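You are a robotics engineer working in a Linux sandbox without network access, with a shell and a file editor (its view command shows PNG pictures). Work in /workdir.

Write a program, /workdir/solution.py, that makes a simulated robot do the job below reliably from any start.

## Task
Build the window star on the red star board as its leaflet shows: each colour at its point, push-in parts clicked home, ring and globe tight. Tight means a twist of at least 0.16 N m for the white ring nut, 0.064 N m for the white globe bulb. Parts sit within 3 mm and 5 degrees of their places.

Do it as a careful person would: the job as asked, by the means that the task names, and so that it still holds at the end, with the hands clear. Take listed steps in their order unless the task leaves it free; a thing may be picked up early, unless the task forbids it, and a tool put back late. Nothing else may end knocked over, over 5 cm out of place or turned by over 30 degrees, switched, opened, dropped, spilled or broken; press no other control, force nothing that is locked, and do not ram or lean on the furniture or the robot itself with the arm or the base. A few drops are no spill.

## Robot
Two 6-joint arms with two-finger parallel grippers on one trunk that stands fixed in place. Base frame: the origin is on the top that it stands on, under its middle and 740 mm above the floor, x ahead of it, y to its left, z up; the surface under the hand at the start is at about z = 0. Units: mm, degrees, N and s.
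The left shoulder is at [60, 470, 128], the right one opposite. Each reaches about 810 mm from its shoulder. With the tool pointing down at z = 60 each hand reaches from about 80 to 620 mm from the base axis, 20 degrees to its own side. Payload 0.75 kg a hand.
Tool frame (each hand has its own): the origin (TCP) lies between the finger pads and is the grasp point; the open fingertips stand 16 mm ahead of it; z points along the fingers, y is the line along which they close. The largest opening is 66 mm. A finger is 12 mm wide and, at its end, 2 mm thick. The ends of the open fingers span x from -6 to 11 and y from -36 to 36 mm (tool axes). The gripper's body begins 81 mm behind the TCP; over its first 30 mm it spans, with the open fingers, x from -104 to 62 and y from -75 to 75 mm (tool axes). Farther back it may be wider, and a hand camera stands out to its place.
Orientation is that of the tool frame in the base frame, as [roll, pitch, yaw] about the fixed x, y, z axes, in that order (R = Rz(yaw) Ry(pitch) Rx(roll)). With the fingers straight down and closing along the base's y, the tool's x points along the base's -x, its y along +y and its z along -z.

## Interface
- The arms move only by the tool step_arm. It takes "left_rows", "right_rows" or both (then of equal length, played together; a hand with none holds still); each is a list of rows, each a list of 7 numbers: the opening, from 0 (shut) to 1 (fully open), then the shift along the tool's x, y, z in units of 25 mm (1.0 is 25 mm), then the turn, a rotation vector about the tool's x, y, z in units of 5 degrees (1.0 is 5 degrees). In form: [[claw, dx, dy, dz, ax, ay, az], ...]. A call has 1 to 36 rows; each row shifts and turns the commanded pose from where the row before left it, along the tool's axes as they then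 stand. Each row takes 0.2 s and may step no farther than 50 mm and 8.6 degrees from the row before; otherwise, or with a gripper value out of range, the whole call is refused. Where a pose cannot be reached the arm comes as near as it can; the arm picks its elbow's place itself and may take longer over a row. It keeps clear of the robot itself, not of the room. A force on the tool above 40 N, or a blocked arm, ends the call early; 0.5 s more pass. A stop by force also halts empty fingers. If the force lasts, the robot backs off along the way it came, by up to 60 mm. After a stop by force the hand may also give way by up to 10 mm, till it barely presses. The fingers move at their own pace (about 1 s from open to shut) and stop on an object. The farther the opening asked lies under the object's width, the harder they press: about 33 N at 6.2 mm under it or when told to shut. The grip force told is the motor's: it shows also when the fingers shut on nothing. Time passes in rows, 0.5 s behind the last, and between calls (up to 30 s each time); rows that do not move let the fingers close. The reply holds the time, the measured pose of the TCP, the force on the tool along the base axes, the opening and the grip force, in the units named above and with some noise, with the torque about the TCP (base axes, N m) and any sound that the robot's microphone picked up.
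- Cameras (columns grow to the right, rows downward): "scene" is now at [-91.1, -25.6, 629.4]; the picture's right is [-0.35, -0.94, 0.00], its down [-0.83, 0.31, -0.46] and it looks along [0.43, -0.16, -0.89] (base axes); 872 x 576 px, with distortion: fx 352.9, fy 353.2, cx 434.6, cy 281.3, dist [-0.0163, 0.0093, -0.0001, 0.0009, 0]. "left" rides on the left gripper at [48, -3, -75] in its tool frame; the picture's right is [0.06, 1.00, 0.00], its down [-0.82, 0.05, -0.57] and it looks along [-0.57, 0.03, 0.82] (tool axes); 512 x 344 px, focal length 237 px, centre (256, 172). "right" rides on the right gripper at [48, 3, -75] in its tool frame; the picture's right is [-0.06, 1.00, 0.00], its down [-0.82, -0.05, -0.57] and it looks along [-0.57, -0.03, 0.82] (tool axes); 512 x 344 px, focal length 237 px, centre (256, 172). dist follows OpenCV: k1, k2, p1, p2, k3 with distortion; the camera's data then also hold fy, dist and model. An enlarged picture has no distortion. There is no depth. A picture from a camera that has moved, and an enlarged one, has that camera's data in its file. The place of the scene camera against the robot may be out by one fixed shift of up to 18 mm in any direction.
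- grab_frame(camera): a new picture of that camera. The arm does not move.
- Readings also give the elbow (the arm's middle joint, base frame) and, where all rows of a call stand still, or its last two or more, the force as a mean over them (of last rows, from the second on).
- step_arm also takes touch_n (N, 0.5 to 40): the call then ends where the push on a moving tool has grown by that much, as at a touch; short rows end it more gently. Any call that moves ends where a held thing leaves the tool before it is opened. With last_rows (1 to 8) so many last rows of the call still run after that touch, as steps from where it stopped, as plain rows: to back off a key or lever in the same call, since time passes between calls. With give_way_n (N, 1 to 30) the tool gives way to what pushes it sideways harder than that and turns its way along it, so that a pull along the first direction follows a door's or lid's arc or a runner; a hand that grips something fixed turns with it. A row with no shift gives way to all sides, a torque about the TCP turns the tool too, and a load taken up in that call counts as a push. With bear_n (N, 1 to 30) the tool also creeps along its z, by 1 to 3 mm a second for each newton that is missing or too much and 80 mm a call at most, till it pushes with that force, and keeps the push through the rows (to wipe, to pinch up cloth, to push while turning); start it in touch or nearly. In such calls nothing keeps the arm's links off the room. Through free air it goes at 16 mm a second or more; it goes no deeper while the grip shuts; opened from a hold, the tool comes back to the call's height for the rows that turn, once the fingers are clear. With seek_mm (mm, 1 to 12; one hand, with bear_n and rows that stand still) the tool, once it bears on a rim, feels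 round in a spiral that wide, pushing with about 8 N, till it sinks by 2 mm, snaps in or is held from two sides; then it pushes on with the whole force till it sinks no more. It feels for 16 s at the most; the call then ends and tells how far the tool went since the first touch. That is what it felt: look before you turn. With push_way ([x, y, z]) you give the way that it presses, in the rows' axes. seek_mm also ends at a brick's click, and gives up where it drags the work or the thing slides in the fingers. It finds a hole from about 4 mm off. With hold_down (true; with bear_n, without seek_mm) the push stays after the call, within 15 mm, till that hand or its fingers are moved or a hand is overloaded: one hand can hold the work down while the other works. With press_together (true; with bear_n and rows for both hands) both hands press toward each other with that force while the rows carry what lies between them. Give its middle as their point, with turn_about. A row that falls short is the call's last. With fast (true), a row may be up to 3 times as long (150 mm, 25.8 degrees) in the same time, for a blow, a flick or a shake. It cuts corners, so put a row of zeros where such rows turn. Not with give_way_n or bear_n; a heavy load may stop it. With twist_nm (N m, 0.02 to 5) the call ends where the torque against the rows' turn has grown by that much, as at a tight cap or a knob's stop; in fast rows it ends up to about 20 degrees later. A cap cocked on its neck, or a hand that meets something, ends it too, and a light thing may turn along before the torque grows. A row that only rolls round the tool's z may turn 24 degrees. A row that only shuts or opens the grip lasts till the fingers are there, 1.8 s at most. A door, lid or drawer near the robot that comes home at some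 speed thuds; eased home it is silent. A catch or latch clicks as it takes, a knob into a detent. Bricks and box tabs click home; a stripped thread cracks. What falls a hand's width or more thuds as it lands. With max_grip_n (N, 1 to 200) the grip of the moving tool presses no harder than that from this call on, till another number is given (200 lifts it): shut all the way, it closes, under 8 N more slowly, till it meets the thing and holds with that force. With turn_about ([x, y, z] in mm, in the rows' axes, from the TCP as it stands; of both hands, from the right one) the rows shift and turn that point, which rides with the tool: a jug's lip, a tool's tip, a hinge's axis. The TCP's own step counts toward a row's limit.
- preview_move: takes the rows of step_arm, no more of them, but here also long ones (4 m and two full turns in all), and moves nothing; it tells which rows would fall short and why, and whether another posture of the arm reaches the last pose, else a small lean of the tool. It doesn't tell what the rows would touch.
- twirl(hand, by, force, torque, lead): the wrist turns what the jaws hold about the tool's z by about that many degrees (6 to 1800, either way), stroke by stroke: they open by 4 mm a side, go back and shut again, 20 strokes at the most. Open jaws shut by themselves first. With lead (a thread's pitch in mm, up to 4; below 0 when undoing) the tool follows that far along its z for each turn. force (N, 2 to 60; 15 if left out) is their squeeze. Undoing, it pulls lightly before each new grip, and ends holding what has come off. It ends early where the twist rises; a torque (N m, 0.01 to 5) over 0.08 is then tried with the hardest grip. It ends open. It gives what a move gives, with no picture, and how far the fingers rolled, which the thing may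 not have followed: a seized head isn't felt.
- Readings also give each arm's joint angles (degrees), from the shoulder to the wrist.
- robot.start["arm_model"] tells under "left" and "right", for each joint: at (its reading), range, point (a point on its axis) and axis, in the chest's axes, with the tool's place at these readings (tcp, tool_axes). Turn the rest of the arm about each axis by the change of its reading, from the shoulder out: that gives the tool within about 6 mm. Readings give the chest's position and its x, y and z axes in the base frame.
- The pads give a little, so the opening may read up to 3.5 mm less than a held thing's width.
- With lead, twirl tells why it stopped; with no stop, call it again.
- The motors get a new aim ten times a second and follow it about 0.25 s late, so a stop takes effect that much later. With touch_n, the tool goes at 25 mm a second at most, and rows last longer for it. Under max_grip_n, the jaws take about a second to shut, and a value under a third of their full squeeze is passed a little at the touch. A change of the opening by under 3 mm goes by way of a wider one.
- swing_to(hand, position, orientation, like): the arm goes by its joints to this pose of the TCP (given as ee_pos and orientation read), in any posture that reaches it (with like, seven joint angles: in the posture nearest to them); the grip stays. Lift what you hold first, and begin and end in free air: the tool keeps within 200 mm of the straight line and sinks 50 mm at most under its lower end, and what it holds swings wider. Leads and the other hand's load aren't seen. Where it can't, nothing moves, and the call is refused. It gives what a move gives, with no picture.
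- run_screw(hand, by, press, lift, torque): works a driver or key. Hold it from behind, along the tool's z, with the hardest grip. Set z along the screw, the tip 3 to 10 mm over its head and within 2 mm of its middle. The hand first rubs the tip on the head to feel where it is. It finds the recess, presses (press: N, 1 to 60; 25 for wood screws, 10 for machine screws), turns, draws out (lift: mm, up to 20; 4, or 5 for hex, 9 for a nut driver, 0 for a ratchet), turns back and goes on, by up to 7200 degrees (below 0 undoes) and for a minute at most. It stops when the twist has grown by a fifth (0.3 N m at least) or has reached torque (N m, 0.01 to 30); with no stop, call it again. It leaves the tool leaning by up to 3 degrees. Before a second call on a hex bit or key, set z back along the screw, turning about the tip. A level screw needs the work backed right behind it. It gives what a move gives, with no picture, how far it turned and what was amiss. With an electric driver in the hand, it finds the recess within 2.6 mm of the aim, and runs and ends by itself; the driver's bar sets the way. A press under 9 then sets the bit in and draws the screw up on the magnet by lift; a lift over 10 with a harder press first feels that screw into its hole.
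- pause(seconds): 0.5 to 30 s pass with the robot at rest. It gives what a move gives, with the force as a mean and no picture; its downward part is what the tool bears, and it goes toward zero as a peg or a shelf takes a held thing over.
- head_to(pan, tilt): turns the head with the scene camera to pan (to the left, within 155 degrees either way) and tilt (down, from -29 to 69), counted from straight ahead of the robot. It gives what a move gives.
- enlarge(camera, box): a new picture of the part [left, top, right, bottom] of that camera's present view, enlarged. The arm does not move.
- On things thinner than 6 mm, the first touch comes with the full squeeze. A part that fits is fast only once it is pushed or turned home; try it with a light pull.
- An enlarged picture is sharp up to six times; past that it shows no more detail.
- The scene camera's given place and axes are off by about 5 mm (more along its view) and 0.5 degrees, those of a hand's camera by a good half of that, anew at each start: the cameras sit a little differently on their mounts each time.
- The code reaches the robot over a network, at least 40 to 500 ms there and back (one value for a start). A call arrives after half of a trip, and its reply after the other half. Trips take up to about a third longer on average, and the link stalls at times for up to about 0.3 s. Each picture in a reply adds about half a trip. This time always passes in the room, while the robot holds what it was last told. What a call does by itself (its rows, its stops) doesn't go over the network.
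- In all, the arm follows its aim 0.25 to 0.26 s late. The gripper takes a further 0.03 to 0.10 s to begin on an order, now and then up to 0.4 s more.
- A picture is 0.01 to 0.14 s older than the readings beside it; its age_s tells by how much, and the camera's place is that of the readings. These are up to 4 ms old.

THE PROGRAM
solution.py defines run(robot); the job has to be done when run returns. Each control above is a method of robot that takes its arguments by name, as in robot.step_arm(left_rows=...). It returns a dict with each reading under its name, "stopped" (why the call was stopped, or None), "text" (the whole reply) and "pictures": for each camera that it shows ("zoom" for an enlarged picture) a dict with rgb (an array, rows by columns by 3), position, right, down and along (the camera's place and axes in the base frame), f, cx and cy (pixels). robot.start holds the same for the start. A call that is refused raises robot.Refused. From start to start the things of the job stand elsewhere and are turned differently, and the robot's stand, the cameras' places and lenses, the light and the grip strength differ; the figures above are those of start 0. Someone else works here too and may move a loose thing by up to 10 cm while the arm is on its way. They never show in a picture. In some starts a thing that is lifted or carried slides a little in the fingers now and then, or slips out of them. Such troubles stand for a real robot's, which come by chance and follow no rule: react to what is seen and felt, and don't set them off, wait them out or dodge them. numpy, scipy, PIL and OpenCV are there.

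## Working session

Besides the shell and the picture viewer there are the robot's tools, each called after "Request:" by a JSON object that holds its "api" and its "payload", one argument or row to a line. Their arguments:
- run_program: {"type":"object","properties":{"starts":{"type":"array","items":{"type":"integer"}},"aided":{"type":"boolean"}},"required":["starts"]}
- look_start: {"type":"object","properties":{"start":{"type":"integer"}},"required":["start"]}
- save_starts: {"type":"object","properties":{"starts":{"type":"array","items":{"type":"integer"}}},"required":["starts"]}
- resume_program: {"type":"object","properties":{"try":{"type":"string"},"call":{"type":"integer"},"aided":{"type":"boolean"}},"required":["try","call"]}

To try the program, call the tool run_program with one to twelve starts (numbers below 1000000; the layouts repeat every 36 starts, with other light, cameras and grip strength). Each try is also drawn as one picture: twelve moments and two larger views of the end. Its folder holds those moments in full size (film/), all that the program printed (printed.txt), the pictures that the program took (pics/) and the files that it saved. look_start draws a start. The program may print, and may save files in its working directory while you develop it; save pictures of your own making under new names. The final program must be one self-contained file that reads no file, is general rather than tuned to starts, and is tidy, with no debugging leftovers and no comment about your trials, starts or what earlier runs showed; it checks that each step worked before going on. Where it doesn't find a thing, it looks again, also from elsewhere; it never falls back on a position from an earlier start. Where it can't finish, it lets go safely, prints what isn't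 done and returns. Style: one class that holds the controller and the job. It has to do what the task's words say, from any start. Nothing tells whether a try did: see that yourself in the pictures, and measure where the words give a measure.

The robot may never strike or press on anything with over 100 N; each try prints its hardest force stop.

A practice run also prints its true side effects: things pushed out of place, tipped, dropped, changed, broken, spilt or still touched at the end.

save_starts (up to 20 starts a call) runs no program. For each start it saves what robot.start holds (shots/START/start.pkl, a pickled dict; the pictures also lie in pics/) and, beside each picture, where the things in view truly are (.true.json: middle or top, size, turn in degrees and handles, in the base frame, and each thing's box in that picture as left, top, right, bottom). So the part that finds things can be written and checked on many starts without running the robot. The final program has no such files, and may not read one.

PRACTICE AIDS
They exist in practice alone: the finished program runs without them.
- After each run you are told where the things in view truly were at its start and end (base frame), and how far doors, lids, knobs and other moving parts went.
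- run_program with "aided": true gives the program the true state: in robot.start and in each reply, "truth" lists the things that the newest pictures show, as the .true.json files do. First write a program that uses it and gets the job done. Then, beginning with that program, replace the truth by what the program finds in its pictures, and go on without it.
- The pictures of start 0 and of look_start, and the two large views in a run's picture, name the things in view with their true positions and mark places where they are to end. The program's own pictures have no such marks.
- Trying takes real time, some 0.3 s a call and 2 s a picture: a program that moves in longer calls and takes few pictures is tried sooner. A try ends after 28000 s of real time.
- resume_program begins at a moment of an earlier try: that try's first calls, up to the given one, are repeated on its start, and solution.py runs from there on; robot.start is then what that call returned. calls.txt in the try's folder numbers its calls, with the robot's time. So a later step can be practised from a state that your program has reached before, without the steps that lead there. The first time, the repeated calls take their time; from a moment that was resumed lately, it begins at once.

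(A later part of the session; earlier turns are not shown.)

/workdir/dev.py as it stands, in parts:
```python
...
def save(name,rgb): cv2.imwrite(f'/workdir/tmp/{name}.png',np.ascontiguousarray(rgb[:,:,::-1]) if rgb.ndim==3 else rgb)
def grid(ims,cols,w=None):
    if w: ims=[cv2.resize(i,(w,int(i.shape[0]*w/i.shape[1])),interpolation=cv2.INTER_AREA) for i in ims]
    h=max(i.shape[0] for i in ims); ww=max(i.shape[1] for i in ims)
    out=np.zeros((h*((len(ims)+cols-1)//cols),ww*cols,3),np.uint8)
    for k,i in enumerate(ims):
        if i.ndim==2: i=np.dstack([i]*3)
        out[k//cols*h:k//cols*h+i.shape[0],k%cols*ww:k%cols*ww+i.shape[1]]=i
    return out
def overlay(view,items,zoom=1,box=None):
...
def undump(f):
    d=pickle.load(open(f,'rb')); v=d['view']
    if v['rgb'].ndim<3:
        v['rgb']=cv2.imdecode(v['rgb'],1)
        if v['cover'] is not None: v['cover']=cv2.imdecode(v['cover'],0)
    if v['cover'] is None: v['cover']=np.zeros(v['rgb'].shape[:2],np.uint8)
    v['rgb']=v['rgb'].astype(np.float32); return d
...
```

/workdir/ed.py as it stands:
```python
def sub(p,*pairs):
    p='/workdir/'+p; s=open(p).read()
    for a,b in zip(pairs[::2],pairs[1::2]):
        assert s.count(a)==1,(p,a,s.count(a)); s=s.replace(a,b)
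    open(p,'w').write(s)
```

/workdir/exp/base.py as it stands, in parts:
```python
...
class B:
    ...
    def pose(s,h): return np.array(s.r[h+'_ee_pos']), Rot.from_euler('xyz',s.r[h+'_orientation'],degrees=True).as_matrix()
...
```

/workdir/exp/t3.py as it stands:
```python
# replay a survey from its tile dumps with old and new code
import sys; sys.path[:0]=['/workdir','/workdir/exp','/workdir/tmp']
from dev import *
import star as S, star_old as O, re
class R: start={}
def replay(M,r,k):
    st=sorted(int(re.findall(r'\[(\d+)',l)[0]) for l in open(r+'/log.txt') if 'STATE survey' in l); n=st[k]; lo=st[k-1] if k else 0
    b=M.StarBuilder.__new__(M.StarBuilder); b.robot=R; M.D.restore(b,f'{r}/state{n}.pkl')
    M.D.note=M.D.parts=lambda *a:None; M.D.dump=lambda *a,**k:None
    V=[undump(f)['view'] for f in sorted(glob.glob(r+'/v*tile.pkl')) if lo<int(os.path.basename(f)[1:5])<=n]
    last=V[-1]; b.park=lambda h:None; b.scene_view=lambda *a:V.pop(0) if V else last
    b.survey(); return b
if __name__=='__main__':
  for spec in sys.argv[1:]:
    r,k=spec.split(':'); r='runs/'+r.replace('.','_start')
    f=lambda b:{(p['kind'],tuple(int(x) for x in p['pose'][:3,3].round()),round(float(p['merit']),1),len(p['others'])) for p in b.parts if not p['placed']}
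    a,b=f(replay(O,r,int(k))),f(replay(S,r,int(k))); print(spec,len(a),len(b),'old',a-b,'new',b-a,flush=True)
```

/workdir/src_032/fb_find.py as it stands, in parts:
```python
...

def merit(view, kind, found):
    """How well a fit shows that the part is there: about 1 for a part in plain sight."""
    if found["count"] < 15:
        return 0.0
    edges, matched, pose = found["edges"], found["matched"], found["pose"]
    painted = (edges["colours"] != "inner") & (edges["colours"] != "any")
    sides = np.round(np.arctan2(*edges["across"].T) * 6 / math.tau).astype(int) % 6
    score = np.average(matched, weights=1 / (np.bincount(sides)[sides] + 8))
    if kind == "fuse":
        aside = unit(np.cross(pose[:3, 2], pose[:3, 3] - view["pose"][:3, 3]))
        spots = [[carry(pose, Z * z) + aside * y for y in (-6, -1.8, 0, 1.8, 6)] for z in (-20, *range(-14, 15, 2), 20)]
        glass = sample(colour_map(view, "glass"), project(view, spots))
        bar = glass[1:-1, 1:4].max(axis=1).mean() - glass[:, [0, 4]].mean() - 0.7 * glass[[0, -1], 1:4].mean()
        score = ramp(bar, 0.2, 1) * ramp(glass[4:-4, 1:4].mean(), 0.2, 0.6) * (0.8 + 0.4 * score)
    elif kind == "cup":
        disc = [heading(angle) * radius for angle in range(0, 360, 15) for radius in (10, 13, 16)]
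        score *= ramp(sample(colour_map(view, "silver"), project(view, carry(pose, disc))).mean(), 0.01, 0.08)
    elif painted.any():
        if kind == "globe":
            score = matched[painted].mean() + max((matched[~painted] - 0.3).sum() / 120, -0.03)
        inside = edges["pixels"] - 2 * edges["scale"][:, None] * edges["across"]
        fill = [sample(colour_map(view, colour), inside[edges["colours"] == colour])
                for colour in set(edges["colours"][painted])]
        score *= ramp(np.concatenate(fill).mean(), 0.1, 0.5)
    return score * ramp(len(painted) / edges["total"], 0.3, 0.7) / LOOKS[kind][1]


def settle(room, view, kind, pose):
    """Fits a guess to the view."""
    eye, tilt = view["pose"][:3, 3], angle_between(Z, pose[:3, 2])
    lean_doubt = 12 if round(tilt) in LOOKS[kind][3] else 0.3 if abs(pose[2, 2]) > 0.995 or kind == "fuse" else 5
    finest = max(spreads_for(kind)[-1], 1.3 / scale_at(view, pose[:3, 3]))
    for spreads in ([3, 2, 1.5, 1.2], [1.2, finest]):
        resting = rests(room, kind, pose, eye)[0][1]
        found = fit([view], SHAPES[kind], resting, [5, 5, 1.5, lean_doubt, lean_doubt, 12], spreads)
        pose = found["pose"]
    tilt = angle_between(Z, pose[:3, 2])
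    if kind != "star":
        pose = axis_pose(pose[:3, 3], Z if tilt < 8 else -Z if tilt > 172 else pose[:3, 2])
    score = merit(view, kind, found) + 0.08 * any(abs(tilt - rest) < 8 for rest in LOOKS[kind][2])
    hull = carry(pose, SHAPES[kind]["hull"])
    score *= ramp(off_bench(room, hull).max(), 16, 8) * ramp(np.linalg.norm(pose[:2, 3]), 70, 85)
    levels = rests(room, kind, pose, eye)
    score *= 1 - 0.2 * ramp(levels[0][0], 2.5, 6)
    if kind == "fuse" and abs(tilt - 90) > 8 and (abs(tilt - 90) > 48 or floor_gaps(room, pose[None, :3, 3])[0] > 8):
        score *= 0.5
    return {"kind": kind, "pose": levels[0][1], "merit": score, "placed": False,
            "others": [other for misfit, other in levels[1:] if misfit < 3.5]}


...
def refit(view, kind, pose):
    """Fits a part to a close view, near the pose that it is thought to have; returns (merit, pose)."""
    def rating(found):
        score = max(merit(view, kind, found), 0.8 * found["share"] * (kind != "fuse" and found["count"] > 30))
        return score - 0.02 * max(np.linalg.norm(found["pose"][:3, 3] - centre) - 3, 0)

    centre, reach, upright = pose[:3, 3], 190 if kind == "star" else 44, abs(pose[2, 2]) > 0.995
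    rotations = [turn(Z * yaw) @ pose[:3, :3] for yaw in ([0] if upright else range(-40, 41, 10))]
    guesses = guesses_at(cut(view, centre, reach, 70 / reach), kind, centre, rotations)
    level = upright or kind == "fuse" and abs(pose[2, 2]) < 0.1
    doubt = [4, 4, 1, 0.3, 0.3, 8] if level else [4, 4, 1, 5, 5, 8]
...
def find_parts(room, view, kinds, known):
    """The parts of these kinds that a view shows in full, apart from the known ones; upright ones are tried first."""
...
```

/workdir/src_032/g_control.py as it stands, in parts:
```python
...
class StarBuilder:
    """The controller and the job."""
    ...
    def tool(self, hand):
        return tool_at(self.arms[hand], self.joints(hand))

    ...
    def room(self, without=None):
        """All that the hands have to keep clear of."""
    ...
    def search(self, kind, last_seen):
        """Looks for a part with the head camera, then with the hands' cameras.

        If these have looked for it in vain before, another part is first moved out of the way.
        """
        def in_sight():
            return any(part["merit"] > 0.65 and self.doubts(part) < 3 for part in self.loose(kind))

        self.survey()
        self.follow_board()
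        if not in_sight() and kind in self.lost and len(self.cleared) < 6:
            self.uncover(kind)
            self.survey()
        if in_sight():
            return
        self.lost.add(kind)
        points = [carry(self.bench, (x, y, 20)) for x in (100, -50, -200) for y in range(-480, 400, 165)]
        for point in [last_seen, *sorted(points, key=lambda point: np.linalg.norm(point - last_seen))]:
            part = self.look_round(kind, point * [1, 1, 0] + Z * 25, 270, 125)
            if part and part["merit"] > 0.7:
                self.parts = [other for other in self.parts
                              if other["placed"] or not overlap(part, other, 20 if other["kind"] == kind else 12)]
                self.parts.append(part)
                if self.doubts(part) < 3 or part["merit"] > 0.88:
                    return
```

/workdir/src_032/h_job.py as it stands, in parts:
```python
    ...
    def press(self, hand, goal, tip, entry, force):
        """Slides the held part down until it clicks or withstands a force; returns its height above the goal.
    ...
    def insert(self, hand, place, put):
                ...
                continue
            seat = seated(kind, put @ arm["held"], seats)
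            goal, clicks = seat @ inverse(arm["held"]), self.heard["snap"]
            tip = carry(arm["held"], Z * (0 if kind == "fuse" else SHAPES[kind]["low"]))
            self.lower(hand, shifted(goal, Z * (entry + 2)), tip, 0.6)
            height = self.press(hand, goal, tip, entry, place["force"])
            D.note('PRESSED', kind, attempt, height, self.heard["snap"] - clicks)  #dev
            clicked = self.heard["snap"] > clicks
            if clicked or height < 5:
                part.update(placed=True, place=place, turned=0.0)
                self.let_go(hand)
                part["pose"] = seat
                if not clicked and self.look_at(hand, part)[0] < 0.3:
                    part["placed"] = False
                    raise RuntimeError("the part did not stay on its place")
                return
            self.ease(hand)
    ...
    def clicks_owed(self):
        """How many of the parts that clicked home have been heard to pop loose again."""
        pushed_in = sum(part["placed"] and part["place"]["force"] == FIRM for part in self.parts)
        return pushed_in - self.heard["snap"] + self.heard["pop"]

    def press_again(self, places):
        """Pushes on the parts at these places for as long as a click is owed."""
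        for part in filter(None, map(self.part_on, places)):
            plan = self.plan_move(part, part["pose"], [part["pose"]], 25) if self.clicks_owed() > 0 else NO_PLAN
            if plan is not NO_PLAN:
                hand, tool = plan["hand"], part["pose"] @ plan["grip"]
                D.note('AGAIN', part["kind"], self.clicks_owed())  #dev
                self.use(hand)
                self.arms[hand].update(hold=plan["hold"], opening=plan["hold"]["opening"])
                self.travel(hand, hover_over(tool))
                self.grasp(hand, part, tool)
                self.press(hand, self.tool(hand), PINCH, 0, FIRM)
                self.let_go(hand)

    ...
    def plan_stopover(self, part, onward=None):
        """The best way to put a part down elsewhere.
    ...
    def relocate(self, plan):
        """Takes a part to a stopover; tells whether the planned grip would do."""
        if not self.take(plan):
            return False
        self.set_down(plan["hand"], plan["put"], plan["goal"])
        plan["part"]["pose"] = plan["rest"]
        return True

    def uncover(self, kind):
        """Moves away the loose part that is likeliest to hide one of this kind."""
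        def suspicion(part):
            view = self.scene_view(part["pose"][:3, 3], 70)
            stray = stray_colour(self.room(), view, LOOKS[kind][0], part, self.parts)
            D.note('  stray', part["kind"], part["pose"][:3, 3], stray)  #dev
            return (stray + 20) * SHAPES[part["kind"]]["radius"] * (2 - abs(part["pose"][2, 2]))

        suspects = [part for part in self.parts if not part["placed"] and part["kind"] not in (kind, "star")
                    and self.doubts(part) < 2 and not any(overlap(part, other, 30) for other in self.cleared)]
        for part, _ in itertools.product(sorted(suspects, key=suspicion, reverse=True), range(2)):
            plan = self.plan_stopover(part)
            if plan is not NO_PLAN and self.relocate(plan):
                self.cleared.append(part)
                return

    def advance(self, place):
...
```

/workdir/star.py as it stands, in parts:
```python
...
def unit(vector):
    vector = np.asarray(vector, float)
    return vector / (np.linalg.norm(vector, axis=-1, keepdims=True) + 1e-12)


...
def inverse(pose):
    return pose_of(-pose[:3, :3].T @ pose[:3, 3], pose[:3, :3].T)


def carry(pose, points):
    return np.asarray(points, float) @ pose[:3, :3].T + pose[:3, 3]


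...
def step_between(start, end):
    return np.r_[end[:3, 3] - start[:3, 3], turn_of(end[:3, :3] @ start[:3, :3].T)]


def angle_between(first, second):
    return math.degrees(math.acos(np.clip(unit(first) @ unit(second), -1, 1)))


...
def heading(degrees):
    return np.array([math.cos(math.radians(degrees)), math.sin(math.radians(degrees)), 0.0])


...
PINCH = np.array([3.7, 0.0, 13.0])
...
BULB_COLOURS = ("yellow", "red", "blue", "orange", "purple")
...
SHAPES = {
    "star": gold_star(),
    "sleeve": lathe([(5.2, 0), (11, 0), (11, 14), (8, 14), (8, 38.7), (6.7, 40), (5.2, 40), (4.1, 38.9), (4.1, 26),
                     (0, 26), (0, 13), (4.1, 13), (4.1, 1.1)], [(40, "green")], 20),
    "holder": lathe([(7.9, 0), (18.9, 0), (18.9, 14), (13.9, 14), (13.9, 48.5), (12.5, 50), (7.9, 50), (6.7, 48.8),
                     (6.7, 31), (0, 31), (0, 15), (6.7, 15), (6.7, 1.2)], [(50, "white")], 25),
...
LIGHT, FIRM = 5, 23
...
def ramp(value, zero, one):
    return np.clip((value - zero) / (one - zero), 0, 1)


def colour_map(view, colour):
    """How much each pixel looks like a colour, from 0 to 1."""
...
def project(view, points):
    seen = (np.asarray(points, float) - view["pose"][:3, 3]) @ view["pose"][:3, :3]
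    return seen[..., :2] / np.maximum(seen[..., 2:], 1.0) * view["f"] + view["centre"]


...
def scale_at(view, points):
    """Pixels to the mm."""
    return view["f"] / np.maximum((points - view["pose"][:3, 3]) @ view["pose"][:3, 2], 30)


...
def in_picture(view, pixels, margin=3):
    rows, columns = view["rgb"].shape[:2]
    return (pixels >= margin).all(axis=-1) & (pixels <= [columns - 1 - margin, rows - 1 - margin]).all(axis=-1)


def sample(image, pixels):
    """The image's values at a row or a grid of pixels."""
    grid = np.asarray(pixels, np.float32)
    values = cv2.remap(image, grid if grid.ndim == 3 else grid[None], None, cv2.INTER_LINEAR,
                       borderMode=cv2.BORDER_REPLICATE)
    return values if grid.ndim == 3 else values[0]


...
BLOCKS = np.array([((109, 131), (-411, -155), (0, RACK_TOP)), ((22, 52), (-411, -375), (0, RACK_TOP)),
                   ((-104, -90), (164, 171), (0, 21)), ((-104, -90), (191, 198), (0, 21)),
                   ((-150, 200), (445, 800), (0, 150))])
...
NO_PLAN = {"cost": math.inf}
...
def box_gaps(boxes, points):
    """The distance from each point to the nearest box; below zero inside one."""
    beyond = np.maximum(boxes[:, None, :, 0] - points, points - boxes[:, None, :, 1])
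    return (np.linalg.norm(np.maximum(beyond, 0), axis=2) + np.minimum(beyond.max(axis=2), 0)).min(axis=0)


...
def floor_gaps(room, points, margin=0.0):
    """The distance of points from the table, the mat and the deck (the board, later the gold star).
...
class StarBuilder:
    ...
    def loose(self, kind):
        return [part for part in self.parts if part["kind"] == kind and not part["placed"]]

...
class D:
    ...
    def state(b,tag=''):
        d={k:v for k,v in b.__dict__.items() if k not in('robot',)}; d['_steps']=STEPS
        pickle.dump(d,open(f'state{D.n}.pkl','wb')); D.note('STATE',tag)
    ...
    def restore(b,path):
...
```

```bash
cd /workdir && cp star.py tmp/star_old.py && python - <<'E'
from ed import sub
sub('src/fb_find.py','''    if kind == "fuse" and abs(tilt - 90) > 8 and (abs(tilt - 90) > 48 or floor_gaps(room, pose[None, :3, 3])[0] > 8):
        score *= 0.5
''','''    if kind == "fuse" and not fuse_may_lie(room, pose, eye):
        score *= 0.5
''')
sub('src/fb_find.py','''def settle(room, view, kind, pose):''','''def fuse_may_lie(room, pose, eye):
    """Whether a pale bar can be the fuse: neither up in the air nor an edge of the rack or the stand."""
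    centre, slant = pose[:3, 3], abs(angle_between(Z, pose[:3, 2]) - 90)
    sight = carry(inverse(room["bench"]), centre + unit(eye - centre) * np.arange(-10, 30, 2)[:, None])
    grounded = slant < 8 or slant < 48 and floor_gaps(room, centre[None])[0] < 8
    return grounded and box_gaps(BLOCKS[:2], sight).min() > 0


def settle(room, view, kind, pose):''')
sub('src/fb_find.py','''        score = max(merit(view, kind, found), 0.8 * found["share"] * (kind != "fuse" and found["count"] > 30))
''','''        score = max(merit(view, kind, found), 0.8 * found["share"] * (kind != "fuse" and found["count"] > 30))
        if kind in BULB_COLOURS and angle_between(pose[:3, 2], view["pose"][:3, 3] - centre) < 25:
            # Seen from its tip, a bulb shows little outline but a full disc of its colour.
            disc = carry(found["pose"], [7 * (heading(angle) + Z) for angle in range(0, 360, 30)])
            fill = sample(colour_map(view, kind), project(view, disc)).mean()
            score = max(score, 0.45 * ramp(fill, 0.2, 0.6) + 0.4 * found["share"])
''')
sub('src/g_control.py','''            self.uncover(kind)
''','''            last_seen = self.uncover(kind)
''')
sub('src/h_job.py','''to hide one of this kind."""''','''to hide one of this kind; returns where to look next."""''')
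sub('src/h_job.py','''            plan = self.plan_stopover(part)
            if plan is not NO_PLAN and self.relocate(plan):
                self.cleared.append(part)
                return
''','''            plan, spot = self.plan_stopover(part), part["pose"][:3, 3]
            if plan is not NO_PLAN and self.relocate(plan):
                self.cleared.append(part)
                return spot
        return self.last_seen
''')
sub('src/h_job.py','''            if clicked or height < 5:''','''            if clicked or height < (entry / 2 if kind == "cup" else 5):''')
sub('src/h_job.py','''                self.press(hand, self.tool(hand), PINCH, 0, FIRM)
''','''                if self.clicks_owed() > 0:
                    self.press(hand, self.tool(hand), PINCH, 0, FIRM)
''')
E
./mk.sh exp/none.py
cat > exp/t4.py <<'E'
import sys; sys.path[:0]=['/workdir','/workdir/exp','/workdir/tmp']
from dev import *
import star as S, star_old as O, re
class R: start={}
mode=sys.argv[1]
if mode=='round':
  for f in sorted(glob.glob('runs/0[23][0-9]_*/v*round_fuse.pkl')):
    r=os.path.dirname(f); n=int(os.path.basename(f)[1:5])
    if r<'runs/027': continue
    st=max(k for k in (int(re.findall(r'state(\d+)',s)[0]) for s in glob.glob(r+'/state*.pkl')) if k<=n); out=[]
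    for M in (O,S):
        b=M.StarBuilder.__new__(M.StarBuilder); b.robot=R; M.D.restore(b,f'{r}/state{st}.pkl')
        seen=M.find_parts(b.room(),undump(f)['view'],['fuse'],[p for p in b.parts if p['kind']!='fuse'])
        out.append([(round(float(p['merit']),2),p['pose'][:3,3].round()) for p in seen])
        if not seen: break
    if out[0]: print(f,out,flush=True)
else:
  n=0
  for f in sorted(sum([glob.glob(f'runs/0[23][0-9]_*/v*look_{c}.pkl') for c in S.BULB_COLOURS],[])):
    if f<'runs/029': continue
    d=undump(f); k=f[:-4].split('_')[-1]
    if S.angle_between(d['prior'][:3,2],d['view']['pose'][:3,3]-d['prior'][:3,3])>25: continue
    a,b=O.refit(d['view'],k,d['prior']),S.refit(d['view'],k,d['prior']); n+=1
    if a[0]<.6 or np.abs(S.step_between(a[1],b[1])[:3]).max()>.7: print(f,round(a[0],2),round(b[0],2),S.step_between(a[1],b[1])[:3],flush=True)
  print(n)
E
python exp/t4.py round > tmp/o1 & python exp/t4.py look > tmp/o2; wait; cat tmp/o1 tmp/o2
```

```text
runs/030_start79/v0063_round_fuse.pkl [[(0.68, array([226.,   5.,   3.]))], [(0.68, array([226.,   5.,   3.]))]]
runs/030_start79/v0074_round_fuse.pkl [[(0.92, array([325., -33.,  26.]))], [(0.92, array([325., -33.,  26.]))]]
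runs/032_start106/v0047_round_fuse.pkl [[(0.57, array([412., -45.,  26.]))], [(0.57, array([412., -45.,  26.]))]]
runs/032_start106/v0077_round_fuse.pkl [[(0.73, array([ 432., -473.,   14.]))], []]
runs/032_start106/v0082_round_fuse.pkl [[(0.73, array([296., 184.,  17.]))], [(0.73, array([296., 184.,  17.]))]]
runs/032_start106/v0090_round_fuse.pkl [[(0.78, array([292., 184.,  14.]))], [(0.78, array([292., 184.,  14.]))]]
runs/032_start106/v0093_round_fuse.pkl [[(0.73, array([ 400., -463.,   14.]))], []]
runs/032_start106/v0237_round_fuse.pkl [[(0.68, array([ 412., -454.,   14.]))], []]
runs/032_start34/v0047_round_fuse.pkl [[(0.63, array([ 392., -137.,   26.])), (0.57, array([416., -38.,  24.]))], [(0.63, array([ 392., -137.,   26.])), (0.57, array([416., -38.,  24.]))]]
runs/032_start34/v0051_round_fuse.pkl [[(0.74, array([ 482., -238.,   14.]))], []]
runs/032_start34/v0077_round_fuse.pkl [[(0.91, array([ 422., -475.,   14.]))], [(0.91, array([ 422., -475.,   14.]))]]
runs/032_start34/v0095_round_fuse.pkl [[(0.67, array([ 409., -466.,   14.]))], []]
runs/032_start70/v0047_round_fuse.pkl [[(0.69, array([414., -66.,  26.]))], [(0.69, array([414., -66.,  26.]))]]
runs/032_start70/v0051_round_fuse.pkl [[(0.55, array([ 497., -255.,   14.]))], []]
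runs/032_start70/v0062_round_fuse.pkl [[(0.73, array([241., 154.,  14.]))], [(0.73, array([241., 154.,  14.]))]]
runs/032_start70/v0077_round_fuse.pkl [[(0.76, array([ 438., -491.,   14.]))], [(0.76, array([ 438., -491.,   14.]))]]
runs/032_start70/v0082_round_fuse.pkl [[(0.63, array([282., 236.,  17.]))], [(0.63, array([282., 236.,  17.]))]]
runs/032_start70/v0090_round_fuse.pkl [[(0.67, array([296., 162.,  14.]))], [(0.67, array([296., 162.,  14.]))]]
runs/032_start70/v0095_round_fuse.pkl [[(0.67, array([ 422., -482.,   14.])), (0.59, array([ 409., -495.,   14.]))], []]
runs/029_start63/v0794_look_purple.pkl 0.41 0.58 [0. 0. 0.]
runs/032_start82/v0695_look_blue.pkl 0.39 0.46 [0. 0. 0.]
runs/032_start82/v0713_look_blue.pkl -0.0 0.51 [0. 0. 0.]
runs/032_start82/v0731_look_blue.pkl -0.0 0.41 [0. 0. 0.]
runs/032_start82/v0751_look_blue.pkl 0.56 0.56 [0. 0. 0.]
11
```

```bash
cd /workdir && cat > exp/t5.py <<'E'
import sys; sys.path[:0]=['/workdir','/workdir/exp','/workdir/tmp']
from dev import *
import star as S, re
class R: start={}
ims=[]
for l in open('tmp/o1'):
    f=l.split()[0]
    r=os.path.dirname(f); n=int(os.path.basename(f)[1:5])
    st=max(k for k in (int(re.findall(r'state(\d+)',s)[0]) for s in glob.glob(r+'/state*.pkl')) if k<=n)
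    b=S.StarBuilder.__new__(S.StarBuilder); b.robot=R; S.D.restore(b,f'{r}/state{st}.pkl'); v=undump(f)['view']
    for p in S.find_parts(b.room(),v,['fuse'],[p for p in b.parts if p['kind']!='fuse']):
        im=cv2.resize(overlay(dict(v,rgb=255*(v['rgb']/230)**.7),[(S.SHAPES['fuse'],p['pose'])],box=(p['pose'][:3,3],35,260)),(260,260))
        cv2.putText(im,f"{f[14:-15]} {p['merit']:.2f}",(3,14),0,.5,(255,255,0),1); ims.append(im)
save('a',grid(ims,6))
for n in (695,713,731,751):
    d=undump(f'runs/032_start82/v0{n}_look_blue.pkl'); v=d['view']; P=S.project(v,S.carry(d['pose'],[7*(S.heading(a)+S.Z) for a in range(0,360,30)]))
    print(S.sample(S.colour_map(v,'blue'),P), S.sample(v['maps']['chroma'][1],P), S.sample(v['rgb'],P).mean(0))
E
python exp/t5.py
```

```text
[0.21 0.76 1.   1.   1.   1.   1.   0.43 0.   0.   0.   0.01] [0.29 0.4  0.48 0.54 0.57 0.56 0.48 0.32 0.14 0.22 0.16 0.22] [30.67 32.53 49.86]
[0.81 1.   1.   1.   1.   1.   1.   0.42 0.   0.   0.01 0.01] [0.41 0.51 0.61 0.62 0.68 0.57 0.48 0.34 0.11 0.2  0.19 0.21] [31.04 35.   56.99]
[0.12 0.75 1.   1.   1.   1.   0.92 0.18 0.   0.   0.   0.  ] [0.26 0.4  0.58 0.6  0.57 0.51 0.45 0.27 0.14 0.17 0.2  0.18] [28.98 30.58 46.42]
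[0.67 1.   1.   1.   1.   0.07 0.01 0.   0.   0.26 0.35 0.27] [0.37 0.45 0.64 0.61 0.67 0.23 0.21 0.15 0.18 0.28 0.3  0.29] [23.86 27.98 44.14]
```

View /workdir/tmp/a.png

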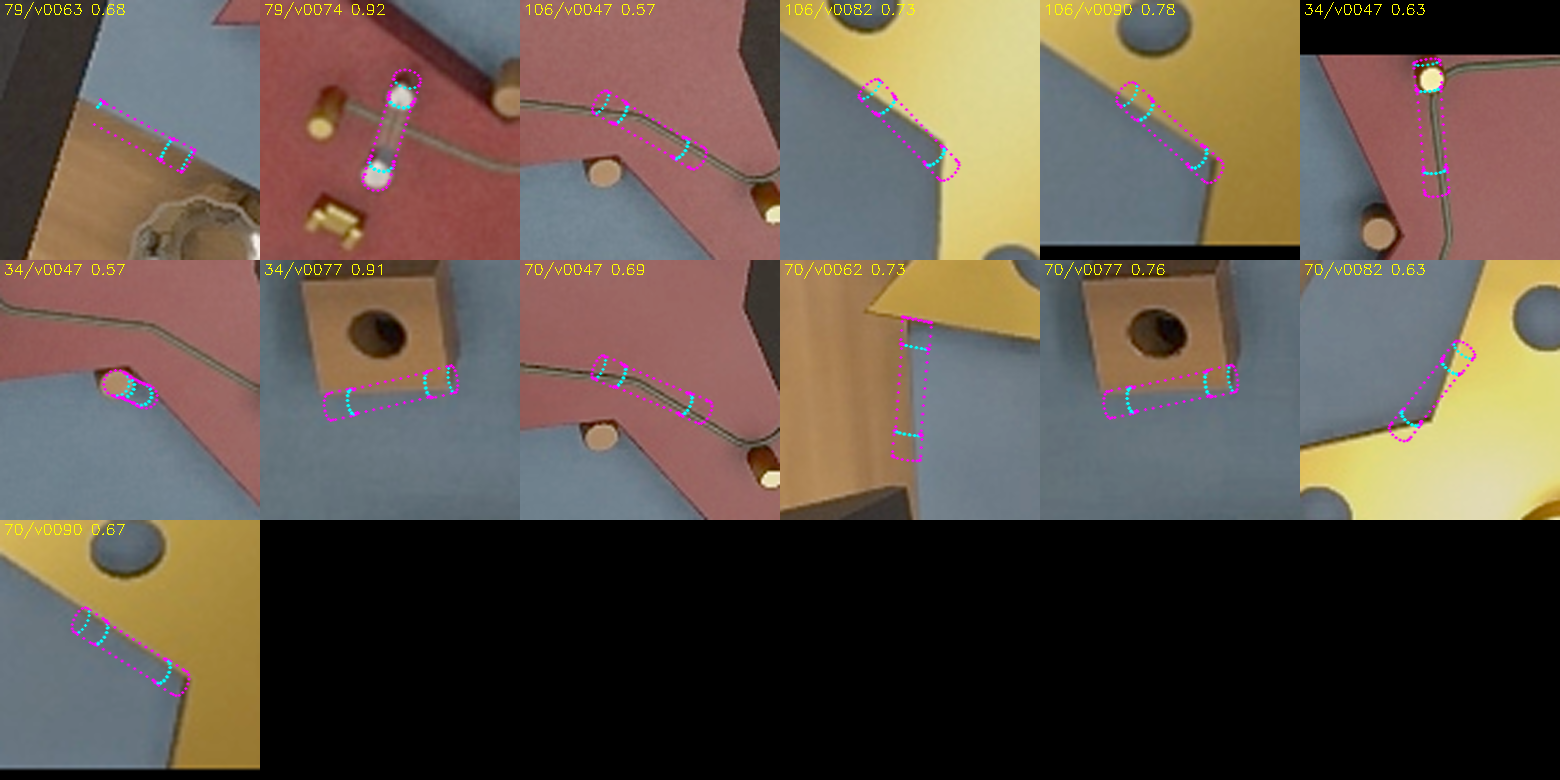

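```bash
cd /workdir && cat > exp/t6.py <<'E'
import sys; sys.path[:0]=['/workdir','/workdir/exp','/workdir/tmp']
from dev import *
import star as S, star_old as O, re
class R: start={}
def feat(view,pose):
    aside=S.unit(np.cross(pose[:3,2],pose[:3,3]-view['pose'][:3,3]))
    spots=[[S.carry(pose,S.Z*z)+aside*y for y in (-6,-1.8,0,1.8,6)] for z in (-20,*range(-14,15,2),20)]
    pale=np.log(S.sample(view['rgb'],S.project(view,spots)).min(axis=2)+12)
    rest=np.median(pale[4:-4],axis=0).max()
    caps=[pale[1:4,1:4].max()-rest,pale[-4:-1,1:4].max()-rest]
    body=np.median(pale[4:-4,1:4],axis=0)
    dev=[np.abs(pale[1:4,1:4]-body).max(),np.abs(pale[-4:-1,1:4]-body).max()]
    return np.array([max(caps),min(caps),max(dev),min(dev)])
def rest(r,st,M=S):
    b=M.StarBuilder.__new__(M.StarBuilder); b.robot=R; M.D.restore(b,f'{r}/state{st}.pkl'); return b
if sys.argv[1]=='false':
  for l in open('tmp/o1'):
    f=l.split()[0]; r=os.path.dirname(f); n=int(os.path.basename(f)[1:5])
    b=rest(r,max(k for k in (int(re.findall(r'state(\d+)',s)[0]) for s in glob.glob(r+'/state*.pkl')) if k<=n),O); v=undump(f)['view']
    for p in O.find_parts(b.room(),v,['fuse'],[p for p in b.parts if p['kind']!='fuse']): print(f[14:-15],round(p['merit'],2),feat(v,p['pose']))
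else:
  A=[];B=[]
  for f in sorted(glob.glob('runs/0[23][0-9]_*/v*look_fuse.pkl')):
    if f<'runs/024': continue
    d=undump(f); sc,pose=O.refit(d['view'],'fuse',d['prior'])
    if sc>.6: A.append((f[5:-14],round(sc,2),feat(d['view'],d['pose'])))
  for r in sorted(glob.glob('runs/0[23][0-9]_*')):
    st=[int(re.findall(r'state(\d+)',s)[0]) for s in glob.glob(r+'/state*.pkl')]
    if r<'runs/024' or not st: continue
    b=rest(r,min(st))
    for p in b.loose('fuse'):
        V=[undump(f)['view'] for f in glob.glob(r+'/v*tile.pkl') if int(os.path.basename(f)[1:5])<=min(st)]; c=p['pose'][:3,3]
        if V:
            v=max(V,key=lambda v:S.scale_at(v,c)*S.in_picture(v,S.project(v,c),16*S.scale_at(v,c))); B.append((r[5:],round(p['merit'],2),feat(v,p['pose'])))
  for L in (A,B):
    print(len(L),np.percentile([x[2] for x in L],[0,5,25,50],axis=0))
    for x in sorted(L,key=lambda x:x[2][2])[:6]: print(*x)
E
python exp/t6.py false > tmp/o3 & python exp/t6.py true > tmp/o2; wait; cat tmp/o3 tmp/o2
```

```text
79/v0063 0.68 [ 0.1  -0.07  0.18  0.12]
79/v0074 0.92 [0.86 0.84 0.88 0.86]
106/v0047 0.57 [0.02 0.01 0.54 0.05]
106/v0077 0.73 [0.04 0.02 0.07 0.06]
106/v0082 0.73 [ 0.11 -0.04  0.48  0.32]
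106/v0090 0.78 [ 0.05 -0.06  0.4   0.23]
106/v0093 0.73 [0.1  0.02 0.19 0.07]
106/v0237 0.68 [0.14 0.14 0.15 0.15]
34/v0047 0.63 [0.82 0.17 1.44 0.33]
34/v0047 0.57 [-0.02 -0.07  0.14  0.11]
34/v0051 0.74 [0.11 0.1  0.26 0.22]
34/v0077 0.91 [0.1  0.07 0.28 0.25]
34/v0095 0.67 [0.13 0.12 0.64 0.54]
70/v0047 0.69 [0.19 0.01 0.25 0.24]
70/v0051 0.55 [0.26 0.09 0.29 0.12]
70/v0062 0.73 [ 0.02 -0.09  0.31  0.25]
70/v0077 0.76 [0.06 0.02 0.36 0.27]
70/v0082 0.63 [0.2  0.01 1.3  0.34]
70/v0090 0.67 [-0.03 -0.07  0.12  0.05]
70/v0095 0.67 [ 0.08 -0.04  0.1   0.07]
70/v0095 0.59 [0.06 0.   0.07 0.06]
96 [[-0.12 -0.38  0.45  0.33]
 [ 0.09 -0.32  0.51  0.44]
 [ 0.38 -0.09  0.67  0.54]
 [ 0.57  0.18  0.77  0.61]]
030_start45/v0047 0.87 [0.45 0.43 0.45 0.43]
030_start62/v0023 0.97 [0.35 0.24 0.46 0.35]
025_start43/v0082 0.99 [-0.11 -0.2   0.48  0.47]
024_start5/v0023 0.96 [ 0.37 -0.13  0.51  0.5 ]
030_start65/v0063 0.95 [0.51 0.5  0.51 0.5 ]
027_start28/v0024 0.92 [0.38 0.28 0.52 0.45]
63 [[-0.17 -0.34  0.37  0.28]
 [-0.07 -0.19  0.44  0.37]
 [ 0.17 -0.02  0.53  0.44]
 [ 0.37  0.31  0.61  0.52]]
027_start28 1.09 [ 0.05 -0.18  0.37  0.28]
029_start56 1.12 [ 0.05 -0.02  0.38  0.35]
030_start58 1.14 [-0.05 -0.1   0.43  0.36]
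029_start64 1.06 [ 0.37 -0.06  0.44  0.37]
027_start20 1.13 [ 0.15 -0.02  0.44  0.4 ]
029_start59 1.05 [0.31 0.17 0.46 0.41]
```

```bash
cd /workdir && python - <<'E'
from ed import sub
sub('src/fb_find.py',"0.45 * ramp(fill, 0.2, 0.6) + 0.4 * found","0.48 * ramp(fill, 0.1, 0.4) + 0.35 * found")
sub('src/fb_find.py','''        aside = unit(np.cross(pose[:3, 2], pose[:3, 3] - view["pose"][:3, 3]))
        spots = [[carry(pose, Z * z) + aside * y for y in (-6, -1.8, 0, 1.8, 6)] for z in (-20, *range(-14, 15, 2), 20)]
        glass = sample(colour_map(view, "glass"), project(view, spots))
        bar = glass[1:-1, 1:4].max(axis=1).mean() - glass[:, [0, 4]].mean() - 0.7 * glass[[0, -1], 1:4].mean()
        score = ramp(bar, 0.2, 1) * ramp(glass[4:-4, 1:4].mean(), 0.2, 0.6) * (0.8 + 0.4 * score)
''','''        score = fuse_likeness(view, pose) * (0.8 + 0.4 * score)
''')
sub('src/fb_find.py','''def merit(view, kind, found):''','''def fuse_likeness(view, pose):
    """How much a place looks like a bar of glass whose two ends stand out from it, from 0 to 1."""
    aside = unit(np.cross(pose[:3, 2], pose[:3, 3] - view["pose"][:3, 3]))
    pixels = project(view, [[carry(pose, Z * z) + aside * y for y in (-6, -1.8, 0, 1.8, 6)]
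                            for z in (-20, *range(-14, 15, 2), 20)])
    glass = sample(colour_map(view, "glass"), pixels)
    bar = glass[1:-1, 1:4].max(axis=1).mean() - glass[:, [0, 4]].mean() - 0.7 * glass[[0, -1], 1:4].mean()
    pale = np.log(sample(view["rgb"], pixels[1:-1, 1:4]).min(axis=2) + 12)
    contrast = np.abs(pale - np.median(pale[3:-3], axis=0))
    caps = ramp(min(contrast[:3].max(), contrast[-3:].max()), 0.2, 0.4)
    return ramp(bar, 0.2, 1) * ramp(glass[4:-4, 1:4].mean(), 0.2, 0.6) * (0.7 + 0.3 * caps)


def merit(view, kind, found):''')
E
./mk.sh exp/none.py
cat > exp/t7.py <<'E'
import sys; sys.path[:0]=['/workdir','/workdir/exp','/workdir/tmp']
from dev import *
import star as S, star_old as O
n=0
for f in sorted(glob.glob('runs/0[23][0-9]_*/v*look_fuse.pkl')):
    if f<'runs/024': continue
    d=undump(f); a,b=O.refit(d['view'],'fuse',d['prior']),S.refit(d['view'],'fuse',d['prior']); n+=1
    if abs(a[0]-b[0])>.03 or np.abs(S.step_between(a[1],b[1])[:3]).max()>.4: print(f,round(a[0],2),round(b[0],2),S.step_between(a[1],b[1])[:3],flush=True)
print(n)
E
(python exp/t4.py round | grep -v ', \[\]\]$' | cut -c1-170; python exp/t4.py look; python exp/t7.py) > tmp/o3 &
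python exp/t3.py $(for s in 18 19 20 21 22 23 24 25 26 27 28 29; do echo 027.$s:0; done) 029.56:0 029.75:0 029.88:0 029.85:0 029.87:0 029.42:0 029.47:0 029.41:0 032.76:0 032.82:0 032.68:0 > tmp/o2 2>&1; wait; cat tmp/o3; cut -c1-250 tmp/o2
```

```text
Still running in the background as job /tmp/bash_jobs.1000/2f96b565a491 (pid 10986).
```

```bash
cat /tmp/bash_jobs.1000/2f96b565a491/std*
```

```text
runs/030_start79/v0074_round_fuse.pkl [[(0.92, array([325., -33.,  26.]))], [(0.92, array([325., -33.,  26.]))]]
runs/032_start106/v0082_round_fuse.pkl [[(0.73, array([296., 184.,  17.]))], [(0.64, array([296., 184.,  17.]))]]
runs/032_start34/v0047_round_fuse.pkl [[(0.63, array([ 392., -137.,   26.])), (0.57, array([416., -38.,  24.]))], [(0.57, array([ 392., -137.,   26.]))]]
runs/032_start34/v0077_round_fuse.pkl [[(0.91, array([ 422., -475.,   14.]))], [(0.72, array([ 422., -475.,   14.]))]]
runs/032_start70/v0077_round_fuse.pkl [[(0.76, array([ 438., -491.,   14.]))], [(0.63, array([ 438., -491.,   14.]))]]
runs/032_start70/v0082_round_fuse.pkl [[(0.63, array([282., 236.,  17.]))], [(0.58, array([282., 236.,  17.]))]]
runs/029_start63/v0794_look_purple.pkl 0.41 0.59 [0. 0. 0.]
runs/032_start82/v0695_look_blue.pkl 0.39 0.58 [0. 0. 0.]
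runs/032_start82/v0713_look_blue.pkl -0.0 0.55 [0. 0. 0.]
runs/032_start82/v0731_look_blue.pkl -0.0 0.56 [0. 0. 0.]
runs/032_start82/v0751_look_blue.pkl 0.56 0.61 [0. 0. 0.]
11
runs/025_start39/v0037_look_fuse.pkl -0.01 -0.13 [0. 0. 0.]
runs/025_start39/v0358_look_fuse.pkl -0.17 -0.19 [ 0.59 -0.68  0.  ]
runs/025_start43/v0029_look_fuse.pkl 0.54 0.46 [0. 0. 0.]
runs/030_start36/v0049_look_fuse.pkl 0.94 0.94 [-0.22 -0.27  0.62]
runs/030_start61/v0029_look_fuse.pkl 0.97 0.92 [0. 0. 0.]
runs/030_start62/v0023_look_fuse.pkl 0.97 0.9 [0. 0. 0.]
runs/032_start106/v0239_look_fuse.pkl 0.37 0.23 [0. 0. 0.]
112
027.18:0 20 20 old set() new set()
027.19:0 19 19 old set() new set()
027.20:0 20 20 old set() new set()
027.21:0 20 20 old set() new set()
027.22:0 20 20 old set() new set()
027.23:0 20 20 old set() new set()
027.24:0 20 20 old set() new set()
027.25:0 20 20 old set() new set()
027.26:0 20 20 old set() new set()
027.27:0 20 20 old set() new set()
027.28:0 20 20 old {('fuse', (253, 177, 14), 1.1, 0)} new {('fuse', (253, 177, 14), 1.0, 0)}
027.29:0 20 20 old set() new set()
029.56:0 20 20 old {('fuse', (264, -256, 14), 1.1, 0)} new {('fuse', (264, -256, 14), 1.0, 0)}
029.75:0 20 20 old set() new set()
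029.88:0 20 20 old set() new set()
029.85:0 20 20 old set() new set()
029.87:0 20 20 old set() new set()
029.42:0 20 20 old set() new set()
029.47:0 20 20 old set() new set()
029.41:0 20 20 old set() new set()
032.76:0 20 20 old set() new set()
032.82:0 20 20 old set() new set()
032.68:0 20 20 old set() new set()
```

```bash
cd /workdir && sed -i 's/box_gaps(BLOCKS\[:2\], sight).min() > 0/box_gaps(BLOCKS[:2], sight).min() > 1.5/' src/fb_find.py && echo "D.max_troubles=14; D.max_clock=2600" >> exp/none.py && ./mk.sh exp/none.py && python -m py_compile solution.py && rm -rf src_033 && cp -r src src_033; df -h . | tail -1
```

```text
/dev/vda        252G   14G   68G  17% /
```

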